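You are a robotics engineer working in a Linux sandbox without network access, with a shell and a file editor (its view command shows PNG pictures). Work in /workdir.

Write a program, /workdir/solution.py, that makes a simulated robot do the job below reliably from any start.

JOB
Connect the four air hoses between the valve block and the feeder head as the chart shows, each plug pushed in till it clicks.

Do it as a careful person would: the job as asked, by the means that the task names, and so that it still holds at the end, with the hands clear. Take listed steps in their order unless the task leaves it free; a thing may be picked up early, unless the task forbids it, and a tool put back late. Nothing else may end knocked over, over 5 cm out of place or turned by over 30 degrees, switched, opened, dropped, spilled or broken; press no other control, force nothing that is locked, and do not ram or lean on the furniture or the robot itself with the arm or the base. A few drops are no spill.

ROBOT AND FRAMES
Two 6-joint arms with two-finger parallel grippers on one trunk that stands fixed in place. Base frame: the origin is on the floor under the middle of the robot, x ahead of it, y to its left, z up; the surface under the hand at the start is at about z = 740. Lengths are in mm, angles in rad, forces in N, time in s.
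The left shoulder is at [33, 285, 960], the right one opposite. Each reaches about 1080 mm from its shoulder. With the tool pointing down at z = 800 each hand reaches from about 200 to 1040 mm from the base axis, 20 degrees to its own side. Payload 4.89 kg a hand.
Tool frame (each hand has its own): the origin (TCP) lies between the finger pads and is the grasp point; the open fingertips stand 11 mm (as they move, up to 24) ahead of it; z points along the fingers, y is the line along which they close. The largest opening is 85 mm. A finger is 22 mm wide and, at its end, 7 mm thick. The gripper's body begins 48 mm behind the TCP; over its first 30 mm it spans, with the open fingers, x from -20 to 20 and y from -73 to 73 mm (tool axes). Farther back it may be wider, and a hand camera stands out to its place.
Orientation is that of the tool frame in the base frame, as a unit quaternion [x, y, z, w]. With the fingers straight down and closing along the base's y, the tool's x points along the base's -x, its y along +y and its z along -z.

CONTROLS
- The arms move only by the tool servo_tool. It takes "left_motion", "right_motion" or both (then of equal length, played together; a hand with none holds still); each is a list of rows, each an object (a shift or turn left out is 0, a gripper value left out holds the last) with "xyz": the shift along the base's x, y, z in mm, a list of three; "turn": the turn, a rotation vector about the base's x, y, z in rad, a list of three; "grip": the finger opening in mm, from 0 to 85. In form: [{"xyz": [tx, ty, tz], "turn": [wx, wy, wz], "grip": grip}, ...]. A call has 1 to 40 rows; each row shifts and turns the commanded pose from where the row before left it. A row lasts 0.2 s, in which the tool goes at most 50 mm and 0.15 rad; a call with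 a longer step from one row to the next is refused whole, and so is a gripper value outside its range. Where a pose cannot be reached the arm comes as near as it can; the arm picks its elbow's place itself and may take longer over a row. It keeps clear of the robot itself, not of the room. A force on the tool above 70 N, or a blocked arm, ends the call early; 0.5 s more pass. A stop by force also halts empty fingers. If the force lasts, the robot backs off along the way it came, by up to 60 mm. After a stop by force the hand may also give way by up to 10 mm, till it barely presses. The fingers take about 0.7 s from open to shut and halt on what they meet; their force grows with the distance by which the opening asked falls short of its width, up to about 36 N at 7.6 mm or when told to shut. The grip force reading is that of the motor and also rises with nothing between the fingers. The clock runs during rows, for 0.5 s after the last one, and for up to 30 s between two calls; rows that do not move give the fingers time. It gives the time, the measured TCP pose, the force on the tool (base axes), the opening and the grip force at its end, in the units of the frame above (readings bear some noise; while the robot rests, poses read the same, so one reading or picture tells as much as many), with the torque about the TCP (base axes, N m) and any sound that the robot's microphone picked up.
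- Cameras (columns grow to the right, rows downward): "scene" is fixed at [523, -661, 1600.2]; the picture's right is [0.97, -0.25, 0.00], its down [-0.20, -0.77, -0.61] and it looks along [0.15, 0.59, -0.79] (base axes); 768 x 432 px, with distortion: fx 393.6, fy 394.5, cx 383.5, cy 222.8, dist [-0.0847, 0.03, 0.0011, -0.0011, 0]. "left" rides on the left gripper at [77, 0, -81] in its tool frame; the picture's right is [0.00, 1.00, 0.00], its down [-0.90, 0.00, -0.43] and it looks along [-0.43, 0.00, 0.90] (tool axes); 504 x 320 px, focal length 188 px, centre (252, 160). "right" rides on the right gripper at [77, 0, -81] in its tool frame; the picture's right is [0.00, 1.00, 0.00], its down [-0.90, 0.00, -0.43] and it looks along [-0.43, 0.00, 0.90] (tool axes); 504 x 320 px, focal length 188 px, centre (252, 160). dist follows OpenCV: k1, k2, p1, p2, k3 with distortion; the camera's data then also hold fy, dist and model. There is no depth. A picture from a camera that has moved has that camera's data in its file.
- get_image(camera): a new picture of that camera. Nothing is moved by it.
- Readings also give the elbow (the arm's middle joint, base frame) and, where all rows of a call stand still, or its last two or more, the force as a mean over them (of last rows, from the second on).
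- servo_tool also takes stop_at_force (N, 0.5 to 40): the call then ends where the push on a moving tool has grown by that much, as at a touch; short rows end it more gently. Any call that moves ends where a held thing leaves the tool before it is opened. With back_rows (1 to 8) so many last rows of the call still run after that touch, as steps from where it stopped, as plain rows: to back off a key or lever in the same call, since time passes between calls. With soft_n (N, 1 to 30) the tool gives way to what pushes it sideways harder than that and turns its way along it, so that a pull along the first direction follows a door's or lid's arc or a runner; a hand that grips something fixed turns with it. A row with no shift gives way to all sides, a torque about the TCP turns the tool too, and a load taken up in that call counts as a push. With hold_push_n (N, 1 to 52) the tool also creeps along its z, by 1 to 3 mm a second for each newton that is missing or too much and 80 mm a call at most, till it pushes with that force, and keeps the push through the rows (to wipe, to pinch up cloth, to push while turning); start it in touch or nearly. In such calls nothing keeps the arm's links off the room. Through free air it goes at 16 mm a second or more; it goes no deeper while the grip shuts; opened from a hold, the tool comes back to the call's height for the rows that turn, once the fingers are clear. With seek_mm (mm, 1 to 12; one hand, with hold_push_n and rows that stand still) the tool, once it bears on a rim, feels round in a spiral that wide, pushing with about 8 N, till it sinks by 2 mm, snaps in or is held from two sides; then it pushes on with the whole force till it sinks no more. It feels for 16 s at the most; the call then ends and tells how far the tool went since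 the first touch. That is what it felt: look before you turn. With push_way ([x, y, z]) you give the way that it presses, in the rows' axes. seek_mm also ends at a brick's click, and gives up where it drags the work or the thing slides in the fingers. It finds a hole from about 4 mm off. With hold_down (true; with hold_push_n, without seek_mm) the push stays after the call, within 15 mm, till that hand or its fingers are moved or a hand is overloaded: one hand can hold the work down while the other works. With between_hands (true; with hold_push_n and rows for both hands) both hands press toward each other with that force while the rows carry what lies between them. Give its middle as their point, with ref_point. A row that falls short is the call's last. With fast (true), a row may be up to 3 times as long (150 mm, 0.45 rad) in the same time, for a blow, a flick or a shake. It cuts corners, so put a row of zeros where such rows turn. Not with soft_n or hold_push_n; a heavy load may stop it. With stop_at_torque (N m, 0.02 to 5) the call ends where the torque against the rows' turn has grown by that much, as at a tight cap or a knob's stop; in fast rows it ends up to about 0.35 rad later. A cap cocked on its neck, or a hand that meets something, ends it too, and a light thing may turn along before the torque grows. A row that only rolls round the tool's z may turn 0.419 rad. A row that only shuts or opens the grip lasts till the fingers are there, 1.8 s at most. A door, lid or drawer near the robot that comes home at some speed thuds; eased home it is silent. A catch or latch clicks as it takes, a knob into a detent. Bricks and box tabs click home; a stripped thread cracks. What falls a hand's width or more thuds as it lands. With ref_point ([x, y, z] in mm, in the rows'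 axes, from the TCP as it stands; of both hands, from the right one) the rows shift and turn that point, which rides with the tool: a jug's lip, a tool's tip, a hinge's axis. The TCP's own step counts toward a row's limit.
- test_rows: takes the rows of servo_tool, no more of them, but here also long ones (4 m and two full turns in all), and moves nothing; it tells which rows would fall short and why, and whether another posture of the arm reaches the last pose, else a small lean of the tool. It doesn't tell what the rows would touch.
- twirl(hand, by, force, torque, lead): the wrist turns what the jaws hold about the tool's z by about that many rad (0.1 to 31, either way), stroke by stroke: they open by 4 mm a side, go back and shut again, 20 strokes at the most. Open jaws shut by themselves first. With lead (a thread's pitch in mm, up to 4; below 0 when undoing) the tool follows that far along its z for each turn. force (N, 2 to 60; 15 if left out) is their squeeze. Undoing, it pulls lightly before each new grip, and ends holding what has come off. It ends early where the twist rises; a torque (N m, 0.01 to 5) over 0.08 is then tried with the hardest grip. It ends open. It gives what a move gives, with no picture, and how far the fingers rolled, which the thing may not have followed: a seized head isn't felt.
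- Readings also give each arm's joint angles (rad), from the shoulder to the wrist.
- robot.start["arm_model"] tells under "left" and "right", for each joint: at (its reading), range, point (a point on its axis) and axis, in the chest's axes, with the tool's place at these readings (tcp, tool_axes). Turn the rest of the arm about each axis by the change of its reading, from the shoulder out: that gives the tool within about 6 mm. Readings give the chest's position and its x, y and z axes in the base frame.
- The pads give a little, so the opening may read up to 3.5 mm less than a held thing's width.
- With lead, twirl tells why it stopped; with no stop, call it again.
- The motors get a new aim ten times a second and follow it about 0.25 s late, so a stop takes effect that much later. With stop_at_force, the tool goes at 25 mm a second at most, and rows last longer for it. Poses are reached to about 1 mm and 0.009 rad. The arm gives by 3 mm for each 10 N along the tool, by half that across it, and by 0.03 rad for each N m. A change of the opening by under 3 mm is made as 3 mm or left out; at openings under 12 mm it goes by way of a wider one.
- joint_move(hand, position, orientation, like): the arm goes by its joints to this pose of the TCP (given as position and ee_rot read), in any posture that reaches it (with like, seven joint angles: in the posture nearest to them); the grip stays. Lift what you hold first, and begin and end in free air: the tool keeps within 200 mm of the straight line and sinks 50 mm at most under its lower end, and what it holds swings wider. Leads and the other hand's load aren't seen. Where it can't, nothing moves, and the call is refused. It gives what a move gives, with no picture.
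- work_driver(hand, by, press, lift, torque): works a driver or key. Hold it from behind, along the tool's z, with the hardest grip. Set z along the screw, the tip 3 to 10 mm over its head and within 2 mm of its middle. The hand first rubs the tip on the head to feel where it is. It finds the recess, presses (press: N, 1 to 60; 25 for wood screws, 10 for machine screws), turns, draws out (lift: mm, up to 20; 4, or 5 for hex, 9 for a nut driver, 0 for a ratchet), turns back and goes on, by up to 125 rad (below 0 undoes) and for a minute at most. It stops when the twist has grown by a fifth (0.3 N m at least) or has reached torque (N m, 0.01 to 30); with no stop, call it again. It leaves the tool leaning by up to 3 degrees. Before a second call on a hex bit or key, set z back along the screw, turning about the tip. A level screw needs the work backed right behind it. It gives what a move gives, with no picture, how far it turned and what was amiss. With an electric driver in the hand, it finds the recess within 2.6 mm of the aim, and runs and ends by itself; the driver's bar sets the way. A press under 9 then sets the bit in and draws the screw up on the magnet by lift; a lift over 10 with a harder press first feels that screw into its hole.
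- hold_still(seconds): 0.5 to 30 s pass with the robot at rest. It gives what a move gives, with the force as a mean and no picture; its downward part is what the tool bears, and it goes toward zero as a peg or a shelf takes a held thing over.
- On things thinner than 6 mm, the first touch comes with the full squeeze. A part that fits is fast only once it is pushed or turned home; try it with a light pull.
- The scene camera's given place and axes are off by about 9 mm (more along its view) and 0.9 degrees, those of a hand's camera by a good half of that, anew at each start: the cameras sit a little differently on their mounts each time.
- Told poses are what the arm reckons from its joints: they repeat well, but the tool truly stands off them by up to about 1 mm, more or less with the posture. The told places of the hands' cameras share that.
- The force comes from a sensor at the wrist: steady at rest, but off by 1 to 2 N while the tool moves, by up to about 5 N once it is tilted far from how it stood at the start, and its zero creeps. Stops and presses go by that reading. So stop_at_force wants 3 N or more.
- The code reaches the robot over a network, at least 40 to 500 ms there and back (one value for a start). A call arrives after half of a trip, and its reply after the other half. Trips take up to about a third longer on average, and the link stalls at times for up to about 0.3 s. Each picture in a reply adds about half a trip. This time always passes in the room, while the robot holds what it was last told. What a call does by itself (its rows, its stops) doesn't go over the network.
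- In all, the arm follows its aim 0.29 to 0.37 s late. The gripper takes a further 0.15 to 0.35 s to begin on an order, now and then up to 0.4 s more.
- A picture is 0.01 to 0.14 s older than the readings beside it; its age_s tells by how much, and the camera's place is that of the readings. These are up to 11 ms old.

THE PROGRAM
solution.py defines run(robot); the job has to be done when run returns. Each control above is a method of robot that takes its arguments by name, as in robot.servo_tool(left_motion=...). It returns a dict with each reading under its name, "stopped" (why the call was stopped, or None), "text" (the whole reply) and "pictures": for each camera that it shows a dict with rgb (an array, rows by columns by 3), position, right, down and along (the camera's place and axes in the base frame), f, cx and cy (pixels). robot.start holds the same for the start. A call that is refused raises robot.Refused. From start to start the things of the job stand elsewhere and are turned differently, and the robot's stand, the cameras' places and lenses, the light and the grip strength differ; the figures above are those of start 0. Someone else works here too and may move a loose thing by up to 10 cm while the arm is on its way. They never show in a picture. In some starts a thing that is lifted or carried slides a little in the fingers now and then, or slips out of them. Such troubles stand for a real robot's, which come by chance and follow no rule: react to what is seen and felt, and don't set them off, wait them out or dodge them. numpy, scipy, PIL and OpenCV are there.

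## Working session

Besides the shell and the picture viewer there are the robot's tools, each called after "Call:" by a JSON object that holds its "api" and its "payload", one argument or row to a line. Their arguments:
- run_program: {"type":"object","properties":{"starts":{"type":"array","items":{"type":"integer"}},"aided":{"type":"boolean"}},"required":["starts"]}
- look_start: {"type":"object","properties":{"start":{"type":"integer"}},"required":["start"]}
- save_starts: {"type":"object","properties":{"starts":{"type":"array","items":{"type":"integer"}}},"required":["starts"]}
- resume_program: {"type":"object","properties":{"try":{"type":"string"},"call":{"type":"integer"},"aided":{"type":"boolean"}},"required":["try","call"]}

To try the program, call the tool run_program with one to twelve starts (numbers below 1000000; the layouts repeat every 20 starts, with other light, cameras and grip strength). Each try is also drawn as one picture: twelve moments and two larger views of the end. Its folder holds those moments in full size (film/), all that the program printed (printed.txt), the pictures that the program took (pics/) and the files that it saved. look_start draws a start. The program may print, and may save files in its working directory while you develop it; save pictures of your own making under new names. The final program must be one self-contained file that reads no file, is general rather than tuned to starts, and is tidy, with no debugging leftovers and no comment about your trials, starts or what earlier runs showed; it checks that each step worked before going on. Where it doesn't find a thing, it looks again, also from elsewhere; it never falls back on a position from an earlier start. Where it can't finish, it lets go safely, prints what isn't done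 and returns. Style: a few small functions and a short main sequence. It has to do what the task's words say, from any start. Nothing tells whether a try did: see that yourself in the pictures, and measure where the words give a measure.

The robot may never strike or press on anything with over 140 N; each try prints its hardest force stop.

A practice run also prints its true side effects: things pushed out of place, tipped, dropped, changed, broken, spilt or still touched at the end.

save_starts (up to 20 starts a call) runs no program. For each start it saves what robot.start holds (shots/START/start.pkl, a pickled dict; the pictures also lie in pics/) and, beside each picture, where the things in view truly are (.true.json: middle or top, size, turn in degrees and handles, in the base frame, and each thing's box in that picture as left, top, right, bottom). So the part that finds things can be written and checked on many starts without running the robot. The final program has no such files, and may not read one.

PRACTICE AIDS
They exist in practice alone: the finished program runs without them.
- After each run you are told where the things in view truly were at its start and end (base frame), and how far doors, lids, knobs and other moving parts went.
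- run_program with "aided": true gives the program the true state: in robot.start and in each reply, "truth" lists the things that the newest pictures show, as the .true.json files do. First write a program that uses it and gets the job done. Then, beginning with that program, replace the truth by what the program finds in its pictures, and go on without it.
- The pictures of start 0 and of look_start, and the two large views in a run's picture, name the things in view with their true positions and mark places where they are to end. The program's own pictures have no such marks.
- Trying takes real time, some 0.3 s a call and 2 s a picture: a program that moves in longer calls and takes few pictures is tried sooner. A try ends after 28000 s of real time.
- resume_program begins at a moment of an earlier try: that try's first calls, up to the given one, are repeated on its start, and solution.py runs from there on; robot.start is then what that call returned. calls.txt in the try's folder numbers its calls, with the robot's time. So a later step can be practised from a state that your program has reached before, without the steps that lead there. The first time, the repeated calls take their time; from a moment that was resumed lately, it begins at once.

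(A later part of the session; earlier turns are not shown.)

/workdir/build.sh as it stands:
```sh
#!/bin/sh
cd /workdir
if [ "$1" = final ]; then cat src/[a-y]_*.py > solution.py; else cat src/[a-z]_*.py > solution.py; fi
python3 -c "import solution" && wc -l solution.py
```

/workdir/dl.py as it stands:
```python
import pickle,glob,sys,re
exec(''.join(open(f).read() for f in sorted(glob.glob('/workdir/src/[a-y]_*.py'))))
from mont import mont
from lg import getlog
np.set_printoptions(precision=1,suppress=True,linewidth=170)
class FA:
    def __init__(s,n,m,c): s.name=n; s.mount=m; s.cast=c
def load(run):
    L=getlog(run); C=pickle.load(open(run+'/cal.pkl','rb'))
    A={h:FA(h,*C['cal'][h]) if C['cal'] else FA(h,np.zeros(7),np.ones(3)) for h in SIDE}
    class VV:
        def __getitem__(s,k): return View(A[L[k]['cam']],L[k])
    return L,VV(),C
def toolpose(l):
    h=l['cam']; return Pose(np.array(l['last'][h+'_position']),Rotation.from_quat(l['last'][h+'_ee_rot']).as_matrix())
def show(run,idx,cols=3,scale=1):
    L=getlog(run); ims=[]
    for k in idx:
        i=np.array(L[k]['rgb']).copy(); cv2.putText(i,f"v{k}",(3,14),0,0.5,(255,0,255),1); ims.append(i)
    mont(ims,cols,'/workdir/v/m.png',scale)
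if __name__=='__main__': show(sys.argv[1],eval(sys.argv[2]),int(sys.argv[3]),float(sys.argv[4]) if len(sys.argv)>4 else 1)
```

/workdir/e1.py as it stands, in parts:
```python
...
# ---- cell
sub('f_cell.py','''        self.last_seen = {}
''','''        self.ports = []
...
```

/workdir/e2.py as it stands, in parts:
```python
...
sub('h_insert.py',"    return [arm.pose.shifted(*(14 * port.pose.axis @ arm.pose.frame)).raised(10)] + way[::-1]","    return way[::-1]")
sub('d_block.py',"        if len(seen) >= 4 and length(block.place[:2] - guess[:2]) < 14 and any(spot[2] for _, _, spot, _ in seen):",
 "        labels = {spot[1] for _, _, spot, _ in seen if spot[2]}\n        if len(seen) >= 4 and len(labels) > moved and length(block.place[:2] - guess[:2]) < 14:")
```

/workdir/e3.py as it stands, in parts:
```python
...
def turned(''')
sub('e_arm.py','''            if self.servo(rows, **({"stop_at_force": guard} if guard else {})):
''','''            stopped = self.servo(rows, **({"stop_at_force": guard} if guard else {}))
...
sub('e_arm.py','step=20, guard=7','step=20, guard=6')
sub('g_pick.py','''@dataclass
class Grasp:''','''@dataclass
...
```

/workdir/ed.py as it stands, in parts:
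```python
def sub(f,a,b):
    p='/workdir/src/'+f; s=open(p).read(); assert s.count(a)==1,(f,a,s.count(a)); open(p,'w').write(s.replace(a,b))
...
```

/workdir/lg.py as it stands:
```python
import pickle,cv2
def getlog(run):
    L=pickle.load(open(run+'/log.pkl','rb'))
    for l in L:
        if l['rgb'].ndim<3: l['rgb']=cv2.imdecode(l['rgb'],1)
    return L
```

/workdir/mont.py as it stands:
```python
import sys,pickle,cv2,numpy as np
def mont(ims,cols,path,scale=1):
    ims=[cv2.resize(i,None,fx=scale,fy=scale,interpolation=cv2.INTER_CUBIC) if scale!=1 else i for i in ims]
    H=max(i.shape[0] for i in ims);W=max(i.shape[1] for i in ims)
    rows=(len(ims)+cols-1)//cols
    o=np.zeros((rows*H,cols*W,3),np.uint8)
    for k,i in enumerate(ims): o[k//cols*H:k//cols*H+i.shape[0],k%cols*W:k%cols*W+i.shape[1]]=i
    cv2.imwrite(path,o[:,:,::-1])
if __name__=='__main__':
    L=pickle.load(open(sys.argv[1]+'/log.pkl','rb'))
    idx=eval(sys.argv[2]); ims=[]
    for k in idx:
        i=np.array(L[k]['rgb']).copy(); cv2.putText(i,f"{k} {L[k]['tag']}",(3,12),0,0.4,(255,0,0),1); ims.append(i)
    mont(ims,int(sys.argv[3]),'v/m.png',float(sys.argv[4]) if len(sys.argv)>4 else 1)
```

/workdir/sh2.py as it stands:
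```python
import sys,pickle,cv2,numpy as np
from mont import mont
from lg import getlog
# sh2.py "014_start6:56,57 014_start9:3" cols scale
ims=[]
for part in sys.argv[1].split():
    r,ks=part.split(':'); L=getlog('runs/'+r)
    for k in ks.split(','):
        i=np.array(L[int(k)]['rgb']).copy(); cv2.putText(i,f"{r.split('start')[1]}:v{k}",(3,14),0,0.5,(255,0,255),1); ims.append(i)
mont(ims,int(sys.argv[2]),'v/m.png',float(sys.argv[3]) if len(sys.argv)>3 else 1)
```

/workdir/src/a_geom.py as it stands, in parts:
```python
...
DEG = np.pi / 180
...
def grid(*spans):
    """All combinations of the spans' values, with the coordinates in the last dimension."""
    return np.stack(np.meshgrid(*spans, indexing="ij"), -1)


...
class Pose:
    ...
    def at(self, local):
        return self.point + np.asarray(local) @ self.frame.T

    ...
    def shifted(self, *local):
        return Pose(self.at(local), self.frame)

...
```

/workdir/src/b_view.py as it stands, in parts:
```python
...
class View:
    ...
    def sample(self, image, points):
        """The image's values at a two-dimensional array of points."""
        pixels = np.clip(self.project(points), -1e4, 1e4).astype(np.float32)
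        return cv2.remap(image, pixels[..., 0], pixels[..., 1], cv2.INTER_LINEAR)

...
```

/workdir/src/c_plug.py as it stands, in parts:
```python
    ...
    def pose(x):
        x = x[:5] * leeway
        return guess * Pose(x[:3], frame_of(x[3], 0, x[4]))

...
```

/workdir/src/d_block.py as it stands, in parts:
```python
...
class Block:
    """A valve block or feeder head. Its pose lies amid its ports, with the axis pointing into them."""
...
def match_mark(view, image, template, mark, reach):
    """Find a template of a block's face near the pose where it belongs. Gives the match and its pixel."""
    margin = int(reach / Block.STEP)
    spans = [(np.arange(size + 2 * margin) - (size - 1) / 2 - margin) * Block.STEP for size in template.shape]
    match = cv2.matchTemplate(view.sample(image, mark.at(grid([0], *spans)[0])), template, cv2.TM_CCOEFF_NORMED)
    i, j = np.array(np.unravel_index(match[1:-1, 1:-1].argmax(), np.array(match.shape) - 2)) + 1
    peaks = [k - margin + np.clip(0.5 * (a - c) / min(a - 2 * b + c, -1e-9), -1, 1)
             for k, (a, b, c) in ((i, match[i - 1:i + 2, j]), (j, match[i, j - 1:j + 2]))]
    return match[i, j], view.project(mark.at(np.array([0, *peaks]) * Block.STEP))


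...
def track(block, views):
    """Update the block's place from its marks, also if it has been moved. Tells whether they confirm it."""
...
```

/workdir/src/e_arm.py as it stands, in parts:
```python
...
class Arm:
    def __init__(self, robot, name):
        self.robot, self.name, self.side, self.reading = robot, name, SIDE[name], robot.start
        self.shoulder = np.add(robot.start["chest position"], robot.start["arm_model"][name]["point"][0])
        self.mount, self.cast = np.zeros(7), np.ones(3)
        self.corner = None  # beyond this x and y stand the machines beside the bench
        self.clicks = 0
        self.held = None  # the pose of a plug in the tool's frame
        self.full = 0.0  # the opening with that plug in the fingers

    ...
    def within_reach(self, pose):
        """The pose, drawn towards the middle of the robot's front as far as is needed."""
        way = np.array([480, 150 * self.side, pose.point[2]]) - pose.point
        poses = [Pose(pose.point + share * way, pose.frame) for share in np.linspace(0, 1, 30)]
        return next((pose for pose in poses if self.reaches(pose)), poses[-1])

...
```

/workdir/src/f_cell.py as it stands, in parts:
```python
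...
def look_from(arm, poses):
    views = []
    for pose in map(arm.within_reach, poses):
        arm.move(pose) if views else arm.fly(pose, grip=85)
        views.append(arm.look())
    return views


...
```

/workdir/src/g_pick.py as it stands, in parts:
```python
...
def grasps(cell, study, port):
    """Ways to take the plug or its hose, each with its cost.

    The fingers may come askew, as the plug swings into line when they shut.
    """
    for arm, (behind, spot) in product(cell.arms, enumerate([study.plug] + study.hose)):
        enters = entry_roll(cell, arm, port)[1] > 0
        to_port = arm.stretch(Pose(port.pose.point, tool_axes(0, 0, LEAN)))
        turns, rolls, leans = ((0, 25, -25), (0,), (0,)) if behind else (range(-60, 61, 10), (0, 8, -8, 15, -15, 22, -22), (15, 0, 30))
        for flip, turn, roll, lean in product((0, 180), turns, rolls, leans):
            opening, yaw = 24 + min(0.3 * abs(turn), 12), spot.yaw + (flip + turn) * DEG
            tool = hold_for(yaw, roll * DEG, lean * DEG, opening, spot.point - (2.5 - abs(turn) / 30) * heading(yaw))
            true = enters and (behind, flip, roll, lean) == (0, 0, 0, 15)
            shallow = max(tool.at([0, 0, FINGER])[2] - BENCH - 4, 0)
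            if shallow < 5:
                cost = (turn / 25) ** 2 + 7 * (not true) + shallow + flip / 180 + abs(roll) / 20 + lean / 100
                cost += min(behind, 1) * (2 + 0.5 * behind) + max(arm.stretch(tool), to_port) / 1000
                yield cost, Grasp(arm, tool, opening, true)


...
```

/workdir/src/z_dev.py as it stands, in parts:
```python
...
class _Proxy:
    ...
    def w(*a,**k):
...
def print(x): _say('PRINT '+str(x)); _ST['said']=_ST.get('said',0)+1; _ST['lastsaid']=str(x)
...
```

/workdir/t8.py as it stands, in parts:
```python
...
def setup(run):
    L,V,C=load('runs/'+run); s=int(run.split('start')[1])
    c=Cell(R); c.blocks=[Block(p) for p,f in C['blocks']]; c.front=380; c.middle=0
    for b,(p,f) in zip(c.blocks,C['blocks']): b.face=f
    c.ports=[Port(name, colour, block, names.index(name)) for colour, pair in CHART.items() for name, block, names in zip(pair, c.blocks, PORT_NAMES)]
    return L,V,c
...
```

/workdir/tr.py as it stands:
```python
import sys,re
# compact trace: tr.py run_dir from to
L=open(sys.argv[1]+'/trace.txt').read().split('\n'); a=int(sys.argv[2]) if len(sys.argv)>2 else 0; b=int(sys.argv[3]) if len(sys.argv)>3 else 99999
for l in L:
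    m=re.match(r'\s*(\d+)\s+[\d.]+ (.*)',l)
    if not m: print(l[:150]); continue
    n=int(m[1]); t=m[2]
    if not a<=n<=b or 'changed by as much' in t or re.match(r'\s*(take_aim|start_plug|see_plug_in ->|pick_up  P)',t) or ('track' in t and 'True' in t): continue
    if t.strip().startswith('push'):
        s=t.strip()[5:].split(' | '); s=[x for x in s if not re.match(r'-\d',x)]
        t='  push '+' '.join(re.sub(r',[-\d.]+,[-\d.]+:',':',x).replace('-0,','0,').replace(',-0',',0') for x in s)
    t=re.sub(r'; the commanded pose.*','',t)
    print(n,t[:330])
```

```bash
cd /workdir && grep -E "^ *(4[5-9]|5[0-3]|39[0-9]) " runs/016_start119/trace.txt | cut -c1-330; python3 tr.py runs/016_start119 370 392 | cut -c1-300
```

```text
  46   88.3   touch_down -> -0.15
  47   90.2  pick_up -> G(left [-101.0, 0.0, 15.0] o24.0 True w14.8)
  47   90.2  bring_to  left red@CARRY
  49  108.4  take_aim left red@CARRY 0.00
  50  108.4   track B(730.3,-91.0,787.6 y-9.5) [v19] False n=4
  50  108.4   fit [v19] P(689.5,-82.9,887.0 y-9.2 p0.3 s0.80) moved[1.03, 0.3, 0.02] err[-0.18, 0.68, -1.05] dy0.8 truepitch0
  53  117.2   track B(730.3,-91.0,787.6 y-9.5) [v19 v20] False n=5
  53  117.2   !! take_aim: the port does not show clearly
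  53  117.2  PRINT red hose: the port does not show clearly
  53  117.2  let_go  red
  53  117.2   lay_down  left red
  53  117.2    free_spot -> P(650.1,-32.9,797.4 y-9.6 p0.1 s0.00)
 392  846.9  press_home  blue@FOOT
 398  855.2    track B(730.1,-91.2,787.5 y-9.6) [v77 v78] False n=2
 398  855.2    !! see_plug_in: the port does not show clearly
 398  855.2   !! press_home: the port does not show clearly
 398  855.2  PRINT blue hose: the port does not show clearly
 398  855.2  let_go  blue
389   push 1.1:0,1,0 1.2:6,4,1 3.3:6,3,0 3.9:8,1,0 6.0:6,0,0 6.5:7,1,1 7.0:10,0,1 7.4:13,2,1 8.0:16,2,1 8.5:19,1,1 10.2:18,-1,1 11.0:19,0,2 11.1:-3,-5,-2
392  press_home  blue@FOOT
```

```bash
cd /workdir && cat > t14.py <<'E'
from t8 import *
L,V,c=setup('016_start119'); b=c.blocks[1]
ims=[np.array(L[k]['rgb']) for k in (19,20,77,78,7,8)]
def g(f): return np.uint8(np.clip(np.dstack([f.T[::-1,::-1]]*3)*1.5,0,255))
f=np.vstack([g(b.face)]+[g(V[k].sample(V[k].grey,b.pose.at(Block.FACE))) for k in (7,8,9,19,20,77,78)])
def pad(x): 
    o=np.zeros((384,504,3),np.uint8); o[:x.shape[0],:x.shape[1]]=x; return o
mont([pad(x) for x in ims]+[pad(f[:384]),pad(f[384:])],4,'v/m.png',0.8)
for k in (19,20,77,78):
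    v=V[k]; r=[]
    for a in Block.ACROSS:
        col=int((a+100)/.5); r.append(round(float(match_mark(v,v.grey,b.face[col-38:col+39,51:94],b.pose.shifted(0,a,22),3)[0]),2))
    print(k,r)
E
python3 t14.py
```

```text
19 [0.85, 0.68, 0.79, 0.79]
20 [0.09, 0.64, 0.19, 0.13]
77 [0.02, 0.55, 0.73, 0.78]
78 [0.89, 0.84, 0.8, 0.78]
```

View /workdir/v/m.png

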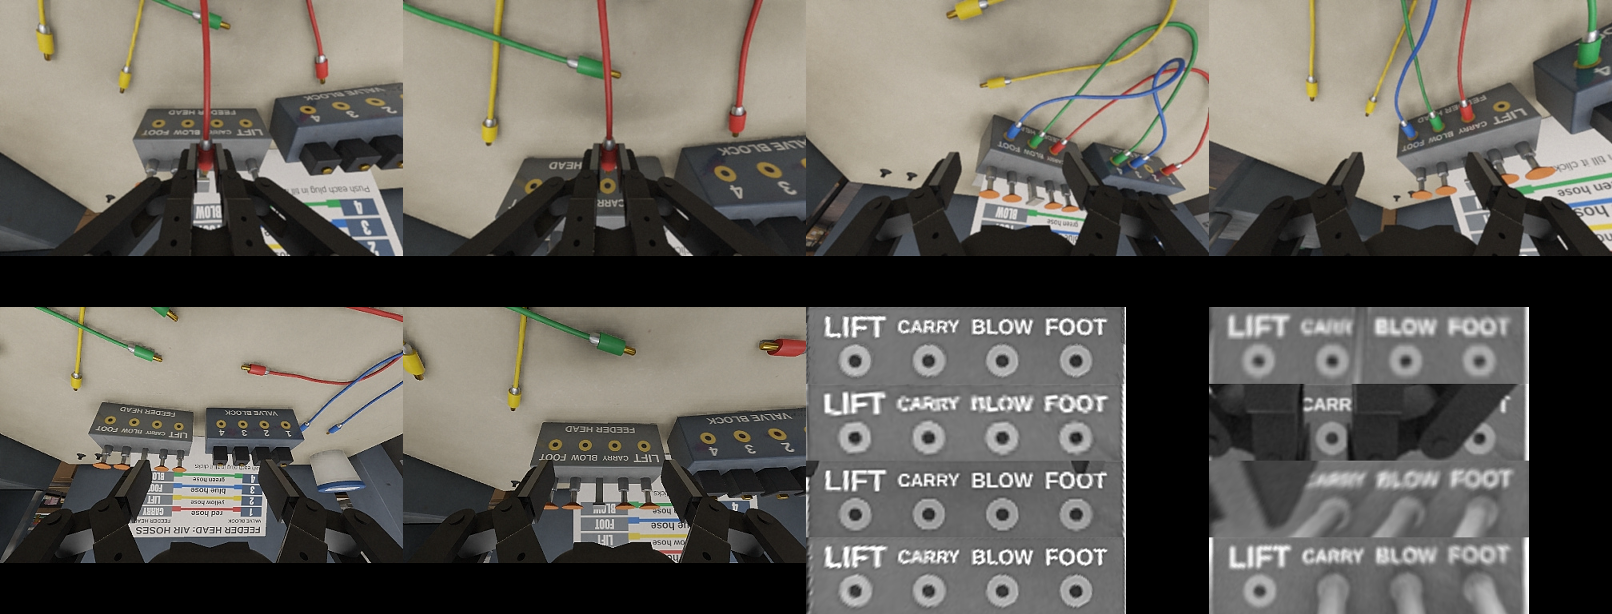

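```bash
cd /workdir && python3 tr.py runs/016_start116 100 150 | cut -c1-200; cat > t14.py <<'E'
from t8 import *
import re,glob
def mm(view,image,template,mark,reach,sig):
    margin = int(reach / Block.STEP)
    spans = [(np.arange(size + 2 * margin) - (size - 1) / 2 - margin) * Block.STEP for size in template.shape]
    s=view.sample(image, mark.at(grid([0], *spans)[0]))
    if sig: s=cv2.GaussianBlur(s,(0,0),sig); template=cv2.GaussianBlur(template,(0,0),sig)
    m=cv2.matchTemplate(s, template, cv2.TM_CCOEFF_NORMED); i,j=np.unravel_index(m.argmax(),m.shape)
    return m.max(),np.hypot(i-margin,j-margin)*.5
R_={s:[] for s in (0,1.5,2.5)}
for d in sorted(glob.glob('runs/016_start*')):
    L,V,c=setup(d[5:]); T=open(d+'/trace.txt').read(); r={s:[] for s in R_}
    for m in list(re.finditer(r'track B\(([-\d.]+),([-\d.]+),([-\d.]+) y([-\d.]+)\) \[(.*?)\]',T))[:16]:
        p=[float(x) for x in m.groups()[:4]]; p[3]*=DEG; b=min(c.blocks,key=lambda b:abs(b.place[1]-p[1])); bb=Block(p)
        for k in m[5].split():
            v=V[int(k[1:])]
            for a in Block.ACROSS:
                col=int((a+100)/.5)
                for s in R_: r[s].append(mm(v,v.grey,b.face[col-38:col+39,51:94],bb.pose.shifted(0,a,22),3,s)+mm(v,v.grey,b.face[col-38:col+39,51:94],bb.pose.shifted(0,a+46,22),3,s))
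    print(d[-3:],end=' ')
    for s in R_:
        x=np.array(r[s]); ok=x[:,0]>0.85; print(f'| s{s} ok {ok.mean():.2f} off>1.5: {(x[ok,1]>1.5).sum()} false {(x[:,2]>0.85).sum()}',end=' ')
    print()
E
python3 t14.py
```

```text
100   push 6.4:0,0,0 6.4:4,-1,1 6.4:7,-1,1 6.6:10,-1,1 6.7:16,0,0 6.8:19,0,0 7.1:20,0,0 9.6:21,-1,0 10.5:26,0,1 14.7:23,-1,1snap 14.6:1,1,-2
113  fit [v23 v24] P(701.4,-68.4,747.6 y-31.4 p-0.2 s0.81) moved[-0.79, 0.6, 0.22] err[0.27, 0.53, 0.62] dy0.6 truepitch0
119  fit [v25 v26 v27] P(701.7,-68.4,747.2 y-31.6 p0.6 s0.81) moved[0.28, 0.11, -0.43] err[0.55, 0.64, 0.19] dy0.4 truepitch0
119  pick_up   red@1
119   plan G(left [15.0, 0.0, -0.0] o24.0 False w0.0) at [-58.0, -22.0, -2.0] dyaw 46 hose7
126   touch_down -> 1.20
127  pick_up -> G(left [15.0, 0.0, -0.0] o24.0 False w4.1)
127  lay_down  left red arr
128   free_spot -> P(581.4,3.8,757.0 y-31.6 p0.6 s0.00)
135    . left [531.3, 65.6, 939.7] F[0.2, 0.0, 0.4] w85.2 heard: thud
138  fit [v28 v29] P(600.5,119.4,747.1 y43.2 p0.9 s0.80) moved[-2.18, -0.04, -0.26] err[1.03, -0.9, -0.88] dy0.2 truepitch0
144  fit [v30 v31 v32] P(600.1,119.1,747.1 y43.0 p0.1 s0.79) moved[-0.55, 0.12, -0.05] err[0.5, -0.78, -0.92] dy0.0 truepitch0
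144  pick_up   red@1
144   plan G(left [43.0, 0.0, 15.0] o24.0 True w85.2) at [-3.0, 0.0, 0.0] dyaw 0 hose8
147   fit [v30 v31 v32 v33] P(600.1,119.1,747.3 y43.3 p-0.2 s0.79) moved[-0.01, -0.01, 0.25] err[0.49, -0.79, -0.67] dy0.3 truepitch0

103 | s0 ok 0.78 off>1.5: 0 false 0 | s1.5 ok 0.78 off>1.5: 0 false 6 | s2.5 ok 0.78 off>1.5: 0 false 21 
104 | s0 ok 0.85 off>1.5: 0 false 0 | s1.5 ok 0.85 off>1.5: 0 false 15 | s2.5 ok 0.85 off>1.5: 0 false 33 
107 | s0 ok 0.75 off>1.5: 0 false 1 | s1.5 ok 0.78 off>1.5: 0 false 10 | s2.5 ok 0.77 off>1.5: 0 false 27 
108 | s0 ok 0.79 off>1.5: 0 false 7 | s1.5 ok 0.79 off>1.5: 0 false 9 | s2.5 ok 0.79 off>1.5: 0 false 26 
111 | s0 ok 0.78 off>1.5: 0 false 9 | s1.5 ok 0.78 off>1.5: 0 false 13 | s2.5 ok 0.78 off>1.5: 0 false 33 
112 | s0 ok 0.79 off>1.5: 0 false 2 | s1.5 ok 0.79 off>1.5: 0 false 7 | s2.5 ok 0.79 off>1.5: 0 false 19 
113 | s0 ok 0.78 off>1.5: 0 false 20 | s1.5 ok 0.78 off>1.5: 0 false 29 | s2.5 ok 0.78 off>1.5: 0 false 38 
114 | s0 ok 0.76 off>1.5: 0 false 9 | s1.5 ok 0.76 off>1.5: 0 false 23 | s2.5 ok 0.76 off>1.5: 0 false 27 
115 | s0 ok 0.77 off>1.5: 0 false 0 | s1.5 ok 0.81 off>1.5: 0 false 8 | s2.5 ok 0.81 off>1.5: 0 false 31 
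116 | s0 ok 0.81 off>1.5: 0 false 8 | s1.5 ok 0.82 off>1.5: 0 false 12 | s2.5 ok 0.82 off>1.5: 0 false 37 
117 | s0 ok 0.90 off>1.5: 4 false 29 | s1.5 ok 0.90 off>1.5: 4 false 43 | s2.5 ok 0.90 off>1.5: 5 false 64 
119 | s0 ok 0.57 off>1.5: 0 false 23 | s1.5 ok 0.79 off>1.5: 0 false 28 | s2.5 ok 0.81 off>1.5: 0 false 29 
```

```bash
cd /workdir && sed -i 's/if sig: s=cv2.GaussianBlur(s,(0,0),sig); template/if sig: template/; s/(0,1.5,2.5)/(1.2,2)/' t14.py && python3 t14.py | tail -5; python3 tr.py runs/016_start108 440 640 | grep -E "plan|touch|pick_up ->|free_spot|fit \[v[0-9]+ v[0-9]+ v[0-9]+\]" | cut -c1-150;  python3 tr.py runs/016_start117 235 380 | grep -E "plan|touch|pick_up ->|free_spot|fit \[v[0-9]+ v[0-9]+ v[0-9]+\]" | cut -c1-150
```

```text
114 | s1.2 ok 0.76 off>1.5: 0 false 13 | s2 ok 0.76 off>1.5: 0 false 18 
115 | s1.2 ok 0.75 off>1.5: 0 false 2 | s2 ok 0.71 off>1.5: 0 false 5 
116 | s1.2 ok 0.81 off>1.5: 0 false 9 | s2 ok 0.80 off>1.5: 0 false 15 
117 | s1.2 ok 0.90 off>1.5: 4 false 37 | s2 ok 0.90 off>1.5: 4 false 44 
119 | s1.2 ok 0.75 off>1.5: 0 false 27 | s2 ok 0.76 off>1.5: 0 false 27 
453  fit [v85 v86 v87] P(664.4,-28.8,748.2 y-38.1 p-3.6 s0.81) moved[0.18, 0.02, 0.36] err[0.49, -0.0, 0.12] dy-1.1 truepitch-2
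453   plan G(left [2.0, 0.0, 15.0] o36.0 False w23.6) at [-1.0, -1.0, -1.0] dyaw 40 hose8
487  fit [v97 v98 v99] P(662.2,-27.6,748.8 y-41.7 p-4.3 s0.79) moved[-0.17, -0.05, 0.94] err[0.15, -0.08, 0.69] dy-1.7 truepitch-3
487   plan G(left [-32.0, 0.0, 30.0] o27.0 False w84.9) at [-3.0, -0.0, 1.0] dyaw 10 hose8
522  fit [v109 v110 v111] P(660.8,-24.8,747.3 y-42.4 p-5.2 s0.81) moved[-0.09, 0.04, 0.17] err[0.22, 0.89, -0.77] dy-1.4 truepitch-3
522   plan G(left [-41.0, 0.0, -0.0] o24.0 False w84.9) at [-54.0, -1.0, -8.0] dyaw 1 hose8
529   touch_down -> 9.20
558  fit [v120 v121 v122] P(658.6,-24.2,748.0 y-41.8 p-4.2 s0.80) moved[-0.29, -0.25, 0.65] err[0.22, 0.46, -0.07] dy-0.8 truepitch-1
558   plan G(left [-12.0, 0.0, 15.0] o33.0 False w85.2) at [-1.0, -1.0, -1.0] dyaw 30 hose8
567   touch_down -> 6.75
568  pick_up -> G(left [-12.0, 0.0, 15.0] o33.0 False w4.0)
568   free_spot -> P(610.7,-64.2,747.0 y-41.8 p-2.7 s0.00)
586  fit [v126 v127 v128] P(658.0,-28.8,748.4 y-43.9 p-5.0 s0.80) moved[-0.11, 0.12, -0.23] err[-0.46, 0.2, 0.2] dy-0.9 truepitch-3
586   plan G(left [-42.0, 0.0, -0.0] o24.0 False w26.0) at [-67.0, -1.0, -10.0] dyaw 2 hose8
593   touch_down -> 10.10
621  fit [v137 v138 v139] P(656.1,-27.4,748.7 y-44.6 p-4.9 s0.77) moved[0.22, 0.29, -0.31] err[-0.05, -0.11, 0.57] dy-1.6 truepitch-3
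621   plan G(left [-43.0, 0.0, -0.0] o24.0 False w84.9) at [-40.0, -0.0, -7.0] dyaw 2 hose8
628   touch_down -> 7.80
629  pick_up -> G(left [-43.0, 0.0, -0.0] o24.0 False w3.7)
630   free_spot -> P(614.9,-66.4,757.2 y-44.7 p-5.2 s0.00)
242  fit [v56 v57 v58] P(624.4,156.2,746.9 y71.4 p4.9 s0.74) moved[0.55, 0.24, 0.28] err[1.55, 0.23, -0.22] dy1.4 truepitch0
242   plan G(left [11.0, 0.0, 15.0] o36 True w85.2) at [-0.0, 1.0, 1.0] dyaw -60 hose8
249   touch_down -> 8.65
279  fit [v68 v69 v70] P(623.0,164.9,747.5 y76.2 p6.1 s0.76) moved[0.55, 0.06, 0.27] err[1.49, -0.26, 0.37] dy1.2 truepitch0
279   plan G(left [16.0, 0.0, 15.0] o36 True w85.2) at [-0.0, 0.0, -0.0] dyaw -60 hose8
286   touch_down -> 8.85
316  fit [v80 v81 v82] P(620.3,174.3,747.7 y77.5 p6.3 s0.72) moved[1.13, 0.62, 0.95] err[1.78, 0.5, 0.53] dy1.5 truepitch0
316   plan G(right [57.0, 0.0, -0.0] o24.0 False w84.8) at [-106.0, 23.0, 9.0] dyaw -21 hose8
323   touch_down -> 5.40
324  pick_up -> G(right [57.0, 0.0, -0.0] o24.0 False w4.3)
325   free_spot -> P(571.9,150.0,756.3 y77.5 p6.1 s0.00)
343  fit [v85 v86 v87] P(620.1,172.8,746.0 y90.3 p5.5 s0.72) moved[0.08, -0.21, -1.17] err[2.12, -0.24, -2.24] dy2.3 truepitch0
343   plan G(right [75.0, 0.0, -0.0] o24.0 False w25.9) at [-119.0, 26.0, 10.0] dyaw -15 hose8
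350   touch_down -> 0.60
351  pick_up -> G(right [75.0, 0.0, -0.0] o24.0 False w4.3)
352   free_spot -> P(572.1,148.7,755.7 y90.3 p5.5 s0.00)
369  fit [v90 v91 v92] P(594.2,143.0,745.8 y87.9 p5.3 s0.74) moved[-0.69, 0.72, 0.04] err[1.35, -0.33, -2.35] dy0.9 truepitch0
369   plan G(left [68.0, -8.0, -0.0] o30.0 False w85.2) at [-1.0, 1.0, 2.0] dyaw -20 hose8
376   touch_down -> 0.36
377  pick_up -> G(left [68.0, -8.0, -0.0] o30.0 False w14.8)
378   free_spot -> P(562.1,151.2,755.5 y87.6 p3.4 s0.00)
```

```bash
cd /workdir && python3 sh2.py "016_start108:85,87,88,100,123,139 016_start117:56,59,82" 3
```

```text
(no output)
```

View /workdir/v/m.png

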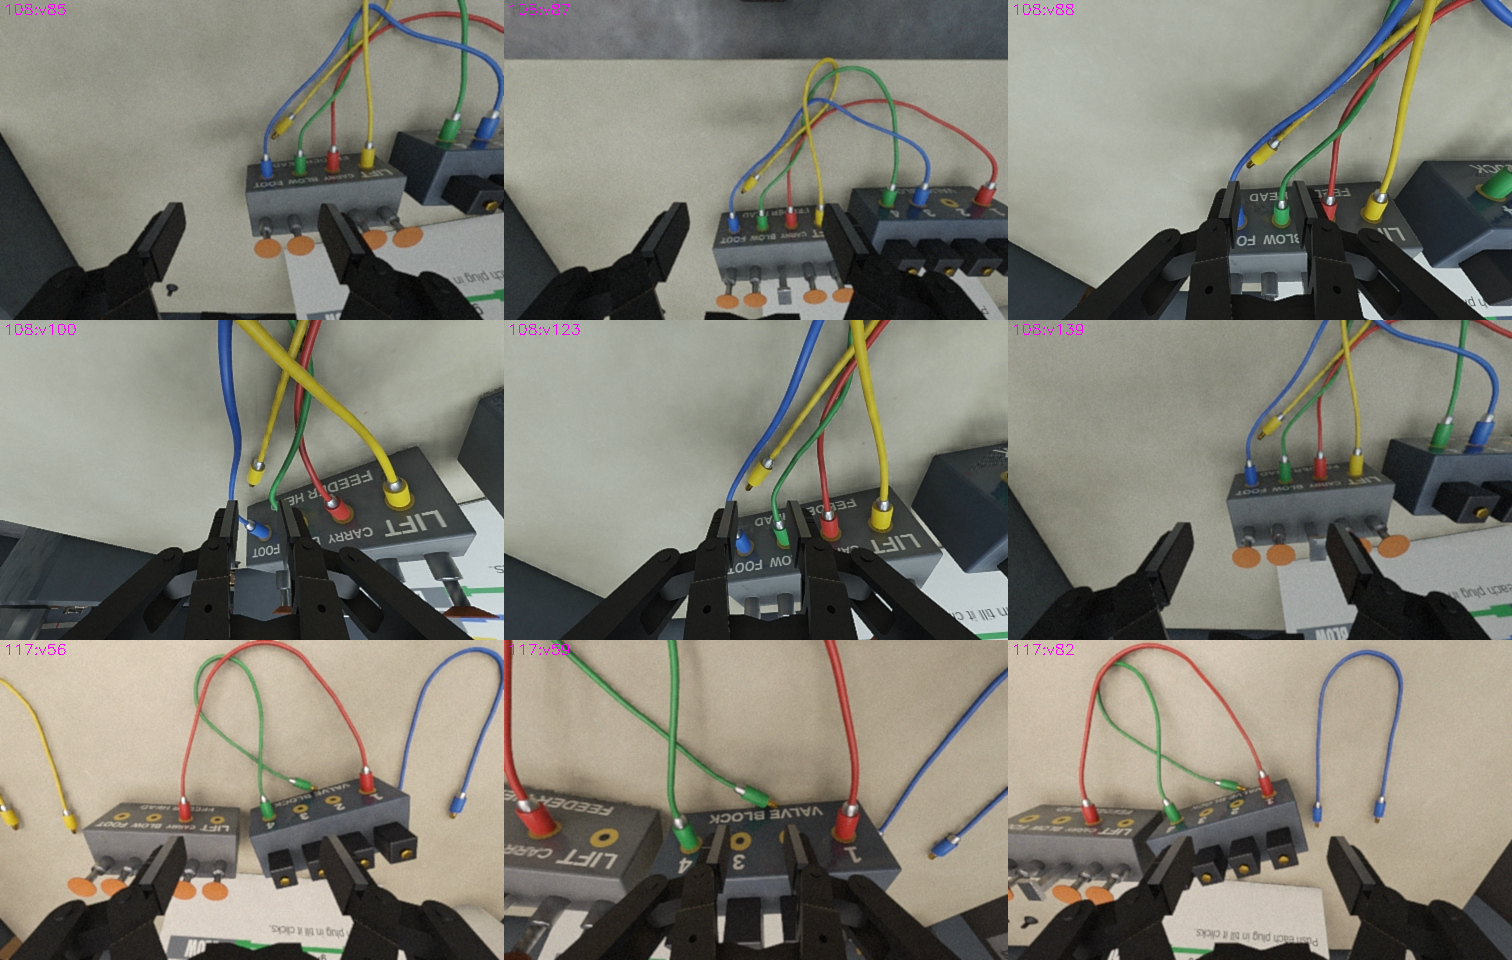

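```bash
cd /workdir && cat > gs.py <<'E'
import re,glob,sys,collections
S=collections.defaultdict(list)
for d in sorted(sum((glob.glob(f'runs/{r}_start*') for r in sys.argv[1:]),[])):
    T=open(d+'/trace.txt').read().split('\n')
    for i,l in enumerate(T):
        m=re.search(r'plan G\(\w+ \[([-\d.]+), ([-\d.]+), ([-\d.]+)\] o([\d.]+) (\w+) .*at \[([-\d.]+),.*dyaw ([-\d]+)',l)
        if not m: continue
        nxt='\n'.join(T[i+1:i+6]); e=re.search(r'touch_down -> ([-\d.]+)',nxt); w=re.search(r'pick_up -> G.* (\w+) w([\d.]+)',nxt)
        dy=abs(int(m[7])); dy=min(dy,180-dy); hose=float(m[6])<-20
        key=('hose' if hose else 'barrel',m[5],0 if hose else round(dy/10)*10)
        good=bool(w) and ((3<float(w[2])<6) if hose else (13.5<float(w[2])<15.8 and (m[5]=='False' or w[1]=='True')))
        S[key].append((good,float(e[1]) if e else None))
for k in sorted(S):
    v=S[k]; print(k,len(v),'good',sum(g for g,_ in v),'bad early',[e for g,e in v if not g][:14])
E
python3 gs.py 014 016; echo; python3 gs.py 015 | grep -E "40|50|60"
```

```text
('barrel', 'False', 0) 4 good 3 bad early [None]
('barrel', 'False', 10) 5 good 3 bad early [-0.18, None]
('barrel', 'False', 20) 1 good 1 bad early []
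('barrel', 'False', 30) 3 good 2 bad early [6.75]
('barrel', 'False', 40) 2 good 1 bad early [None]
('barrel', 'True', 0) 140 good 137 bad early [10.65, 0.15, 9.65]
('barrel', 'True', 10) 12 good 9 bad early [7.35, 8.85, 3.75]
('barrel', 'True', 20) 10 good 8 bad early [10.05, 9.35]
('barrel', 'True', 30) 8 good 7 bad early [8.35]
('barrel', 'True', 40) 2 good 1 bad early [7.55]
('barrel', 'True', 50) 5 good 5 bad early []
('barrel', 'True', 60) 2 good 0 bad early [8.65, 8.85]
('hose', 'False', 0) 14 good 12 bad early [9.2, 10.1]

('barrel', 'False', 0) 160 good 138 bad early [None, 7.3, None, 8.9, 10.68, 11.0, 11.45, 13.6, 11.35, None, 8.8, 9.3, 14.0, None]
('barrel', 'False', 20) 53 good 50 bad early [None, None, 8.52]
('barrel', 'False', 40) 9 good 9 bad early []
('barrel', 'False', 50) 5 good 1 bad early [11.75, 3.82, 4.02, 6.82]
('barrel', 'False', 60) 4 good 0 bad early [10.1, 10.2, 6.62, None]
('barrel', 'True', 40) 7 good 7 bad early []
('barrel', 'True', 50) 14 good 11 bad early [2.35, None, -0.15]
('barrel', 'True', 60) 9 good 0 bad early [8.35, 8.45, 8.15, 6.85, 8.55, 8.35, 8.05, 7.95, 7.35]
```

```bash
cd /workdir && python3 - <<'E'
from ed import sub,between
sub('g_pick.py','range(-60, 61, 10)','range(-50, 51, 10)')
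sub('g_pick.py','24 + min(0.3 * abs(turn), 12)','24 + 0.3 * abs(turn)')
sub('d_block.py','''    match = cv2.matchTemplate(view.sample(image, mark.at(grid([0], *spans)[0])), template, cv2.TM_CCOEFF_NORMED)
''','''    patch = view.sample(image, mark.at(grid([0], *spans)[0]))
    match = cv2.matchTemplate(*(cv2.GaussianBlur(part, (0, 0), 1.4) for part in (patch, template)), cv2.TM_CCOEFF_NORMED)
''')
sub('f_cell.py','''    views = []
    for pose in map(arm.within_reach, poses):
''','''    """Views from near these poses, never quite the same twice."""
    views = []
    for pose in poses:
        pose = arm.within_reach(pose.shifted(*arm.chance.uniform(-12, 12, 2), 0))
''')
sub('e_arm.py','''        self.clicks = 0
''','''        self.clicks = 0
        self.chance = np.random.default_rng(0)
''')
E
cat > t14.py <<'E'
from t8 import *
import re,glob
for d in sorted(glob.glob('runs/016_start*')):
    L,V,c=setup(d[5:]); T=open(d+'/trace.txt').read(); r=[]
    for m in list(re.finditer(r'track B\(([-\d.]+),([-\d.]+),([-\d.]+) y([-\d.]+)\) \[(.*?)\] (\w+)',T))[:22]:
        p=[float(x) for x in m.groups()[:4]]; p[3]*=DEG; b=min(c.blocks,key=lambda b:abs(b.place[1]-p[1])); b.place[:]=np.array(p)+[2,-2,0,0.02]
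        vs=[V[int(k[1:])] for k in m[5].split()]
        ok=track(b,vs); r.append((ok,m[6]=='True',*(abs(b.place-p)*[1,1,1,57.3])))
    r=np.array(r); g=(r[:,0]>0)&(r[:,1]>0); print(d[-3:],len(r),r[:,:2].sum(0),np.round(r[g,2:].max(0),2).tolist(),np.round(r[g,2:].mean(0),2).tolist())
E
python3 t14.py
cat > sn.py <<'E'
import re,glob,sys
for d in sorted(glob.glob(f'runs/{sys.argv[1]}_start*')):
    last={};cur=None
    for l in open(d+'/trace.txt'):
        m=re.search(r'(?:start_plug \w+|press_home ) (\w+@\w+)',l)
        if m: cur=m[1]
        if re.match(r'\s*\d+\s+[\d.]+\s+push ',l):
            s=[x for x in l.split(' | ') if 'snap' in x]; f=max(int(x) for x in re.findall(r':(-?\d+),',l))
            last[cur]=(s[0].split(',')[0].split()[-1] if s else 'NONE')+f'/{f}'
    print(d[5:],len(last),' '.join(last.values()))
E
python3 sn.py 016
```

```text
103 20 [20. 20.] [0.06, 0.08, 0.07, 0.06] [0.03, 0.04, 0.03, 0.02]
104 22 [22. 22.] [0.08, 0.07, 0.07, 0.08] [0.03, 0.03, 0.03, 0.03]
107 22 [22. 22.] [0.08, 0.08, 0.05, 0.07] [0.02, 0.03, 0.02, 0.03]
108 22 [22. 22.] [0.06, 0.08, 0.1, 0.05] [0.02, 0.03, 0.03, 0.03]
111 20 [20. 20.] [0.06, 0.09, 0.07, 0.05] [0.02, 0.03, 0.03, 0.02]
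112 22 [22. 22.] [0.08, 0.06, 0.08, 0.05] [0.03, 0.03, 0.04, 0.02]
113 20 [20. 20.] [0.07, 0.09, 0.07, 0.08] [0.03, 0.03, 0.03, 0.04]
114 20 [20. 20.] [0.07, 0.08, 0.08, 0.05] [0.03, 0.03, 0.04, 0.02]
115 22 [22. 22.] [0.11, 0.1, 0.09, 0.07] [0.03, 0.03, 0.03, 0.03]
116 21 [21. 21.] [0.09, 0.06, 0.07, 0.08] [0.03, 0.03, 0.03, 0.03]
117 22 [22. 22.] [0.17, 0.05, 0.11, 0.1] [0.05, 0.02, 0.03, 0.03]
119 22 [22. 17.] [0.1, 0.06, 0.07, 0.07] [0.03, 0.03, 0.03, 0.03]
016_start103 8 12.4/9 11.1/11 12.7/12 15.1/24 15.5/28 10.5/16 11.5/15 11.7/16
016_start104 8 11.5/14 11.8/18 13.1/20 13.4/13 10.5/13 12.3/17 11.2/17 12.4/11
016_start107 8 11.4/22 14.6/22 12.4/10 11.2/18 11.7/22 10.3/13 10.6/16 14.3/25
016_start108 8 11.4/17 12.2/14 12.9/17 10.6/19 11.3/16 12.3/16 10.8/15 11.6/15
016_start111 8 11.9/10 11.2/15 10.8/10 12.3/10 15.7/31 11.5/13 10.9/19 13.7/21
016_start112 8 15.9/30 11.7/12 11.8/20 13.6/22 9.6/13 10.4/11 14.6/22 12.1/16
016_start113 8 11.3/12 11.8/9 11.5/18 11.5/14 15.9/27 11.3/13 9.9/12 14.3/22
016_start114 8 12.0/18 11.7/15 9.5/15 11.4/15 12.7/14 17.1/27 14.5/19 16.1/33
016_start115 8 16.0/29 11.1/18 11.6/17 13.5/14 15.4/26 11.7/18 12.8/10 17.8/30
016_start116 8 14.7/26 12.2/16 12.7/10 13.2/12 10.8/17 10.1/16 9.3/16 11.2/15
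016_start117 8 14.1/9 12.4/18 11.1/10 9.2/20 12.1/11 12.6/16 14.4/9 11.6/14
016_start119 8 9.0/9 13.2/18 12.6/17 10.9/20 12.5/14 NONE/19 11.5/11 12.9/10
```

```bash
cd /workdir && ./build.sh && rm -rf src_016 && cp -r src src_016 && rm -f runs/015_start*/pics/*
```

```text
1224 solution.py
```

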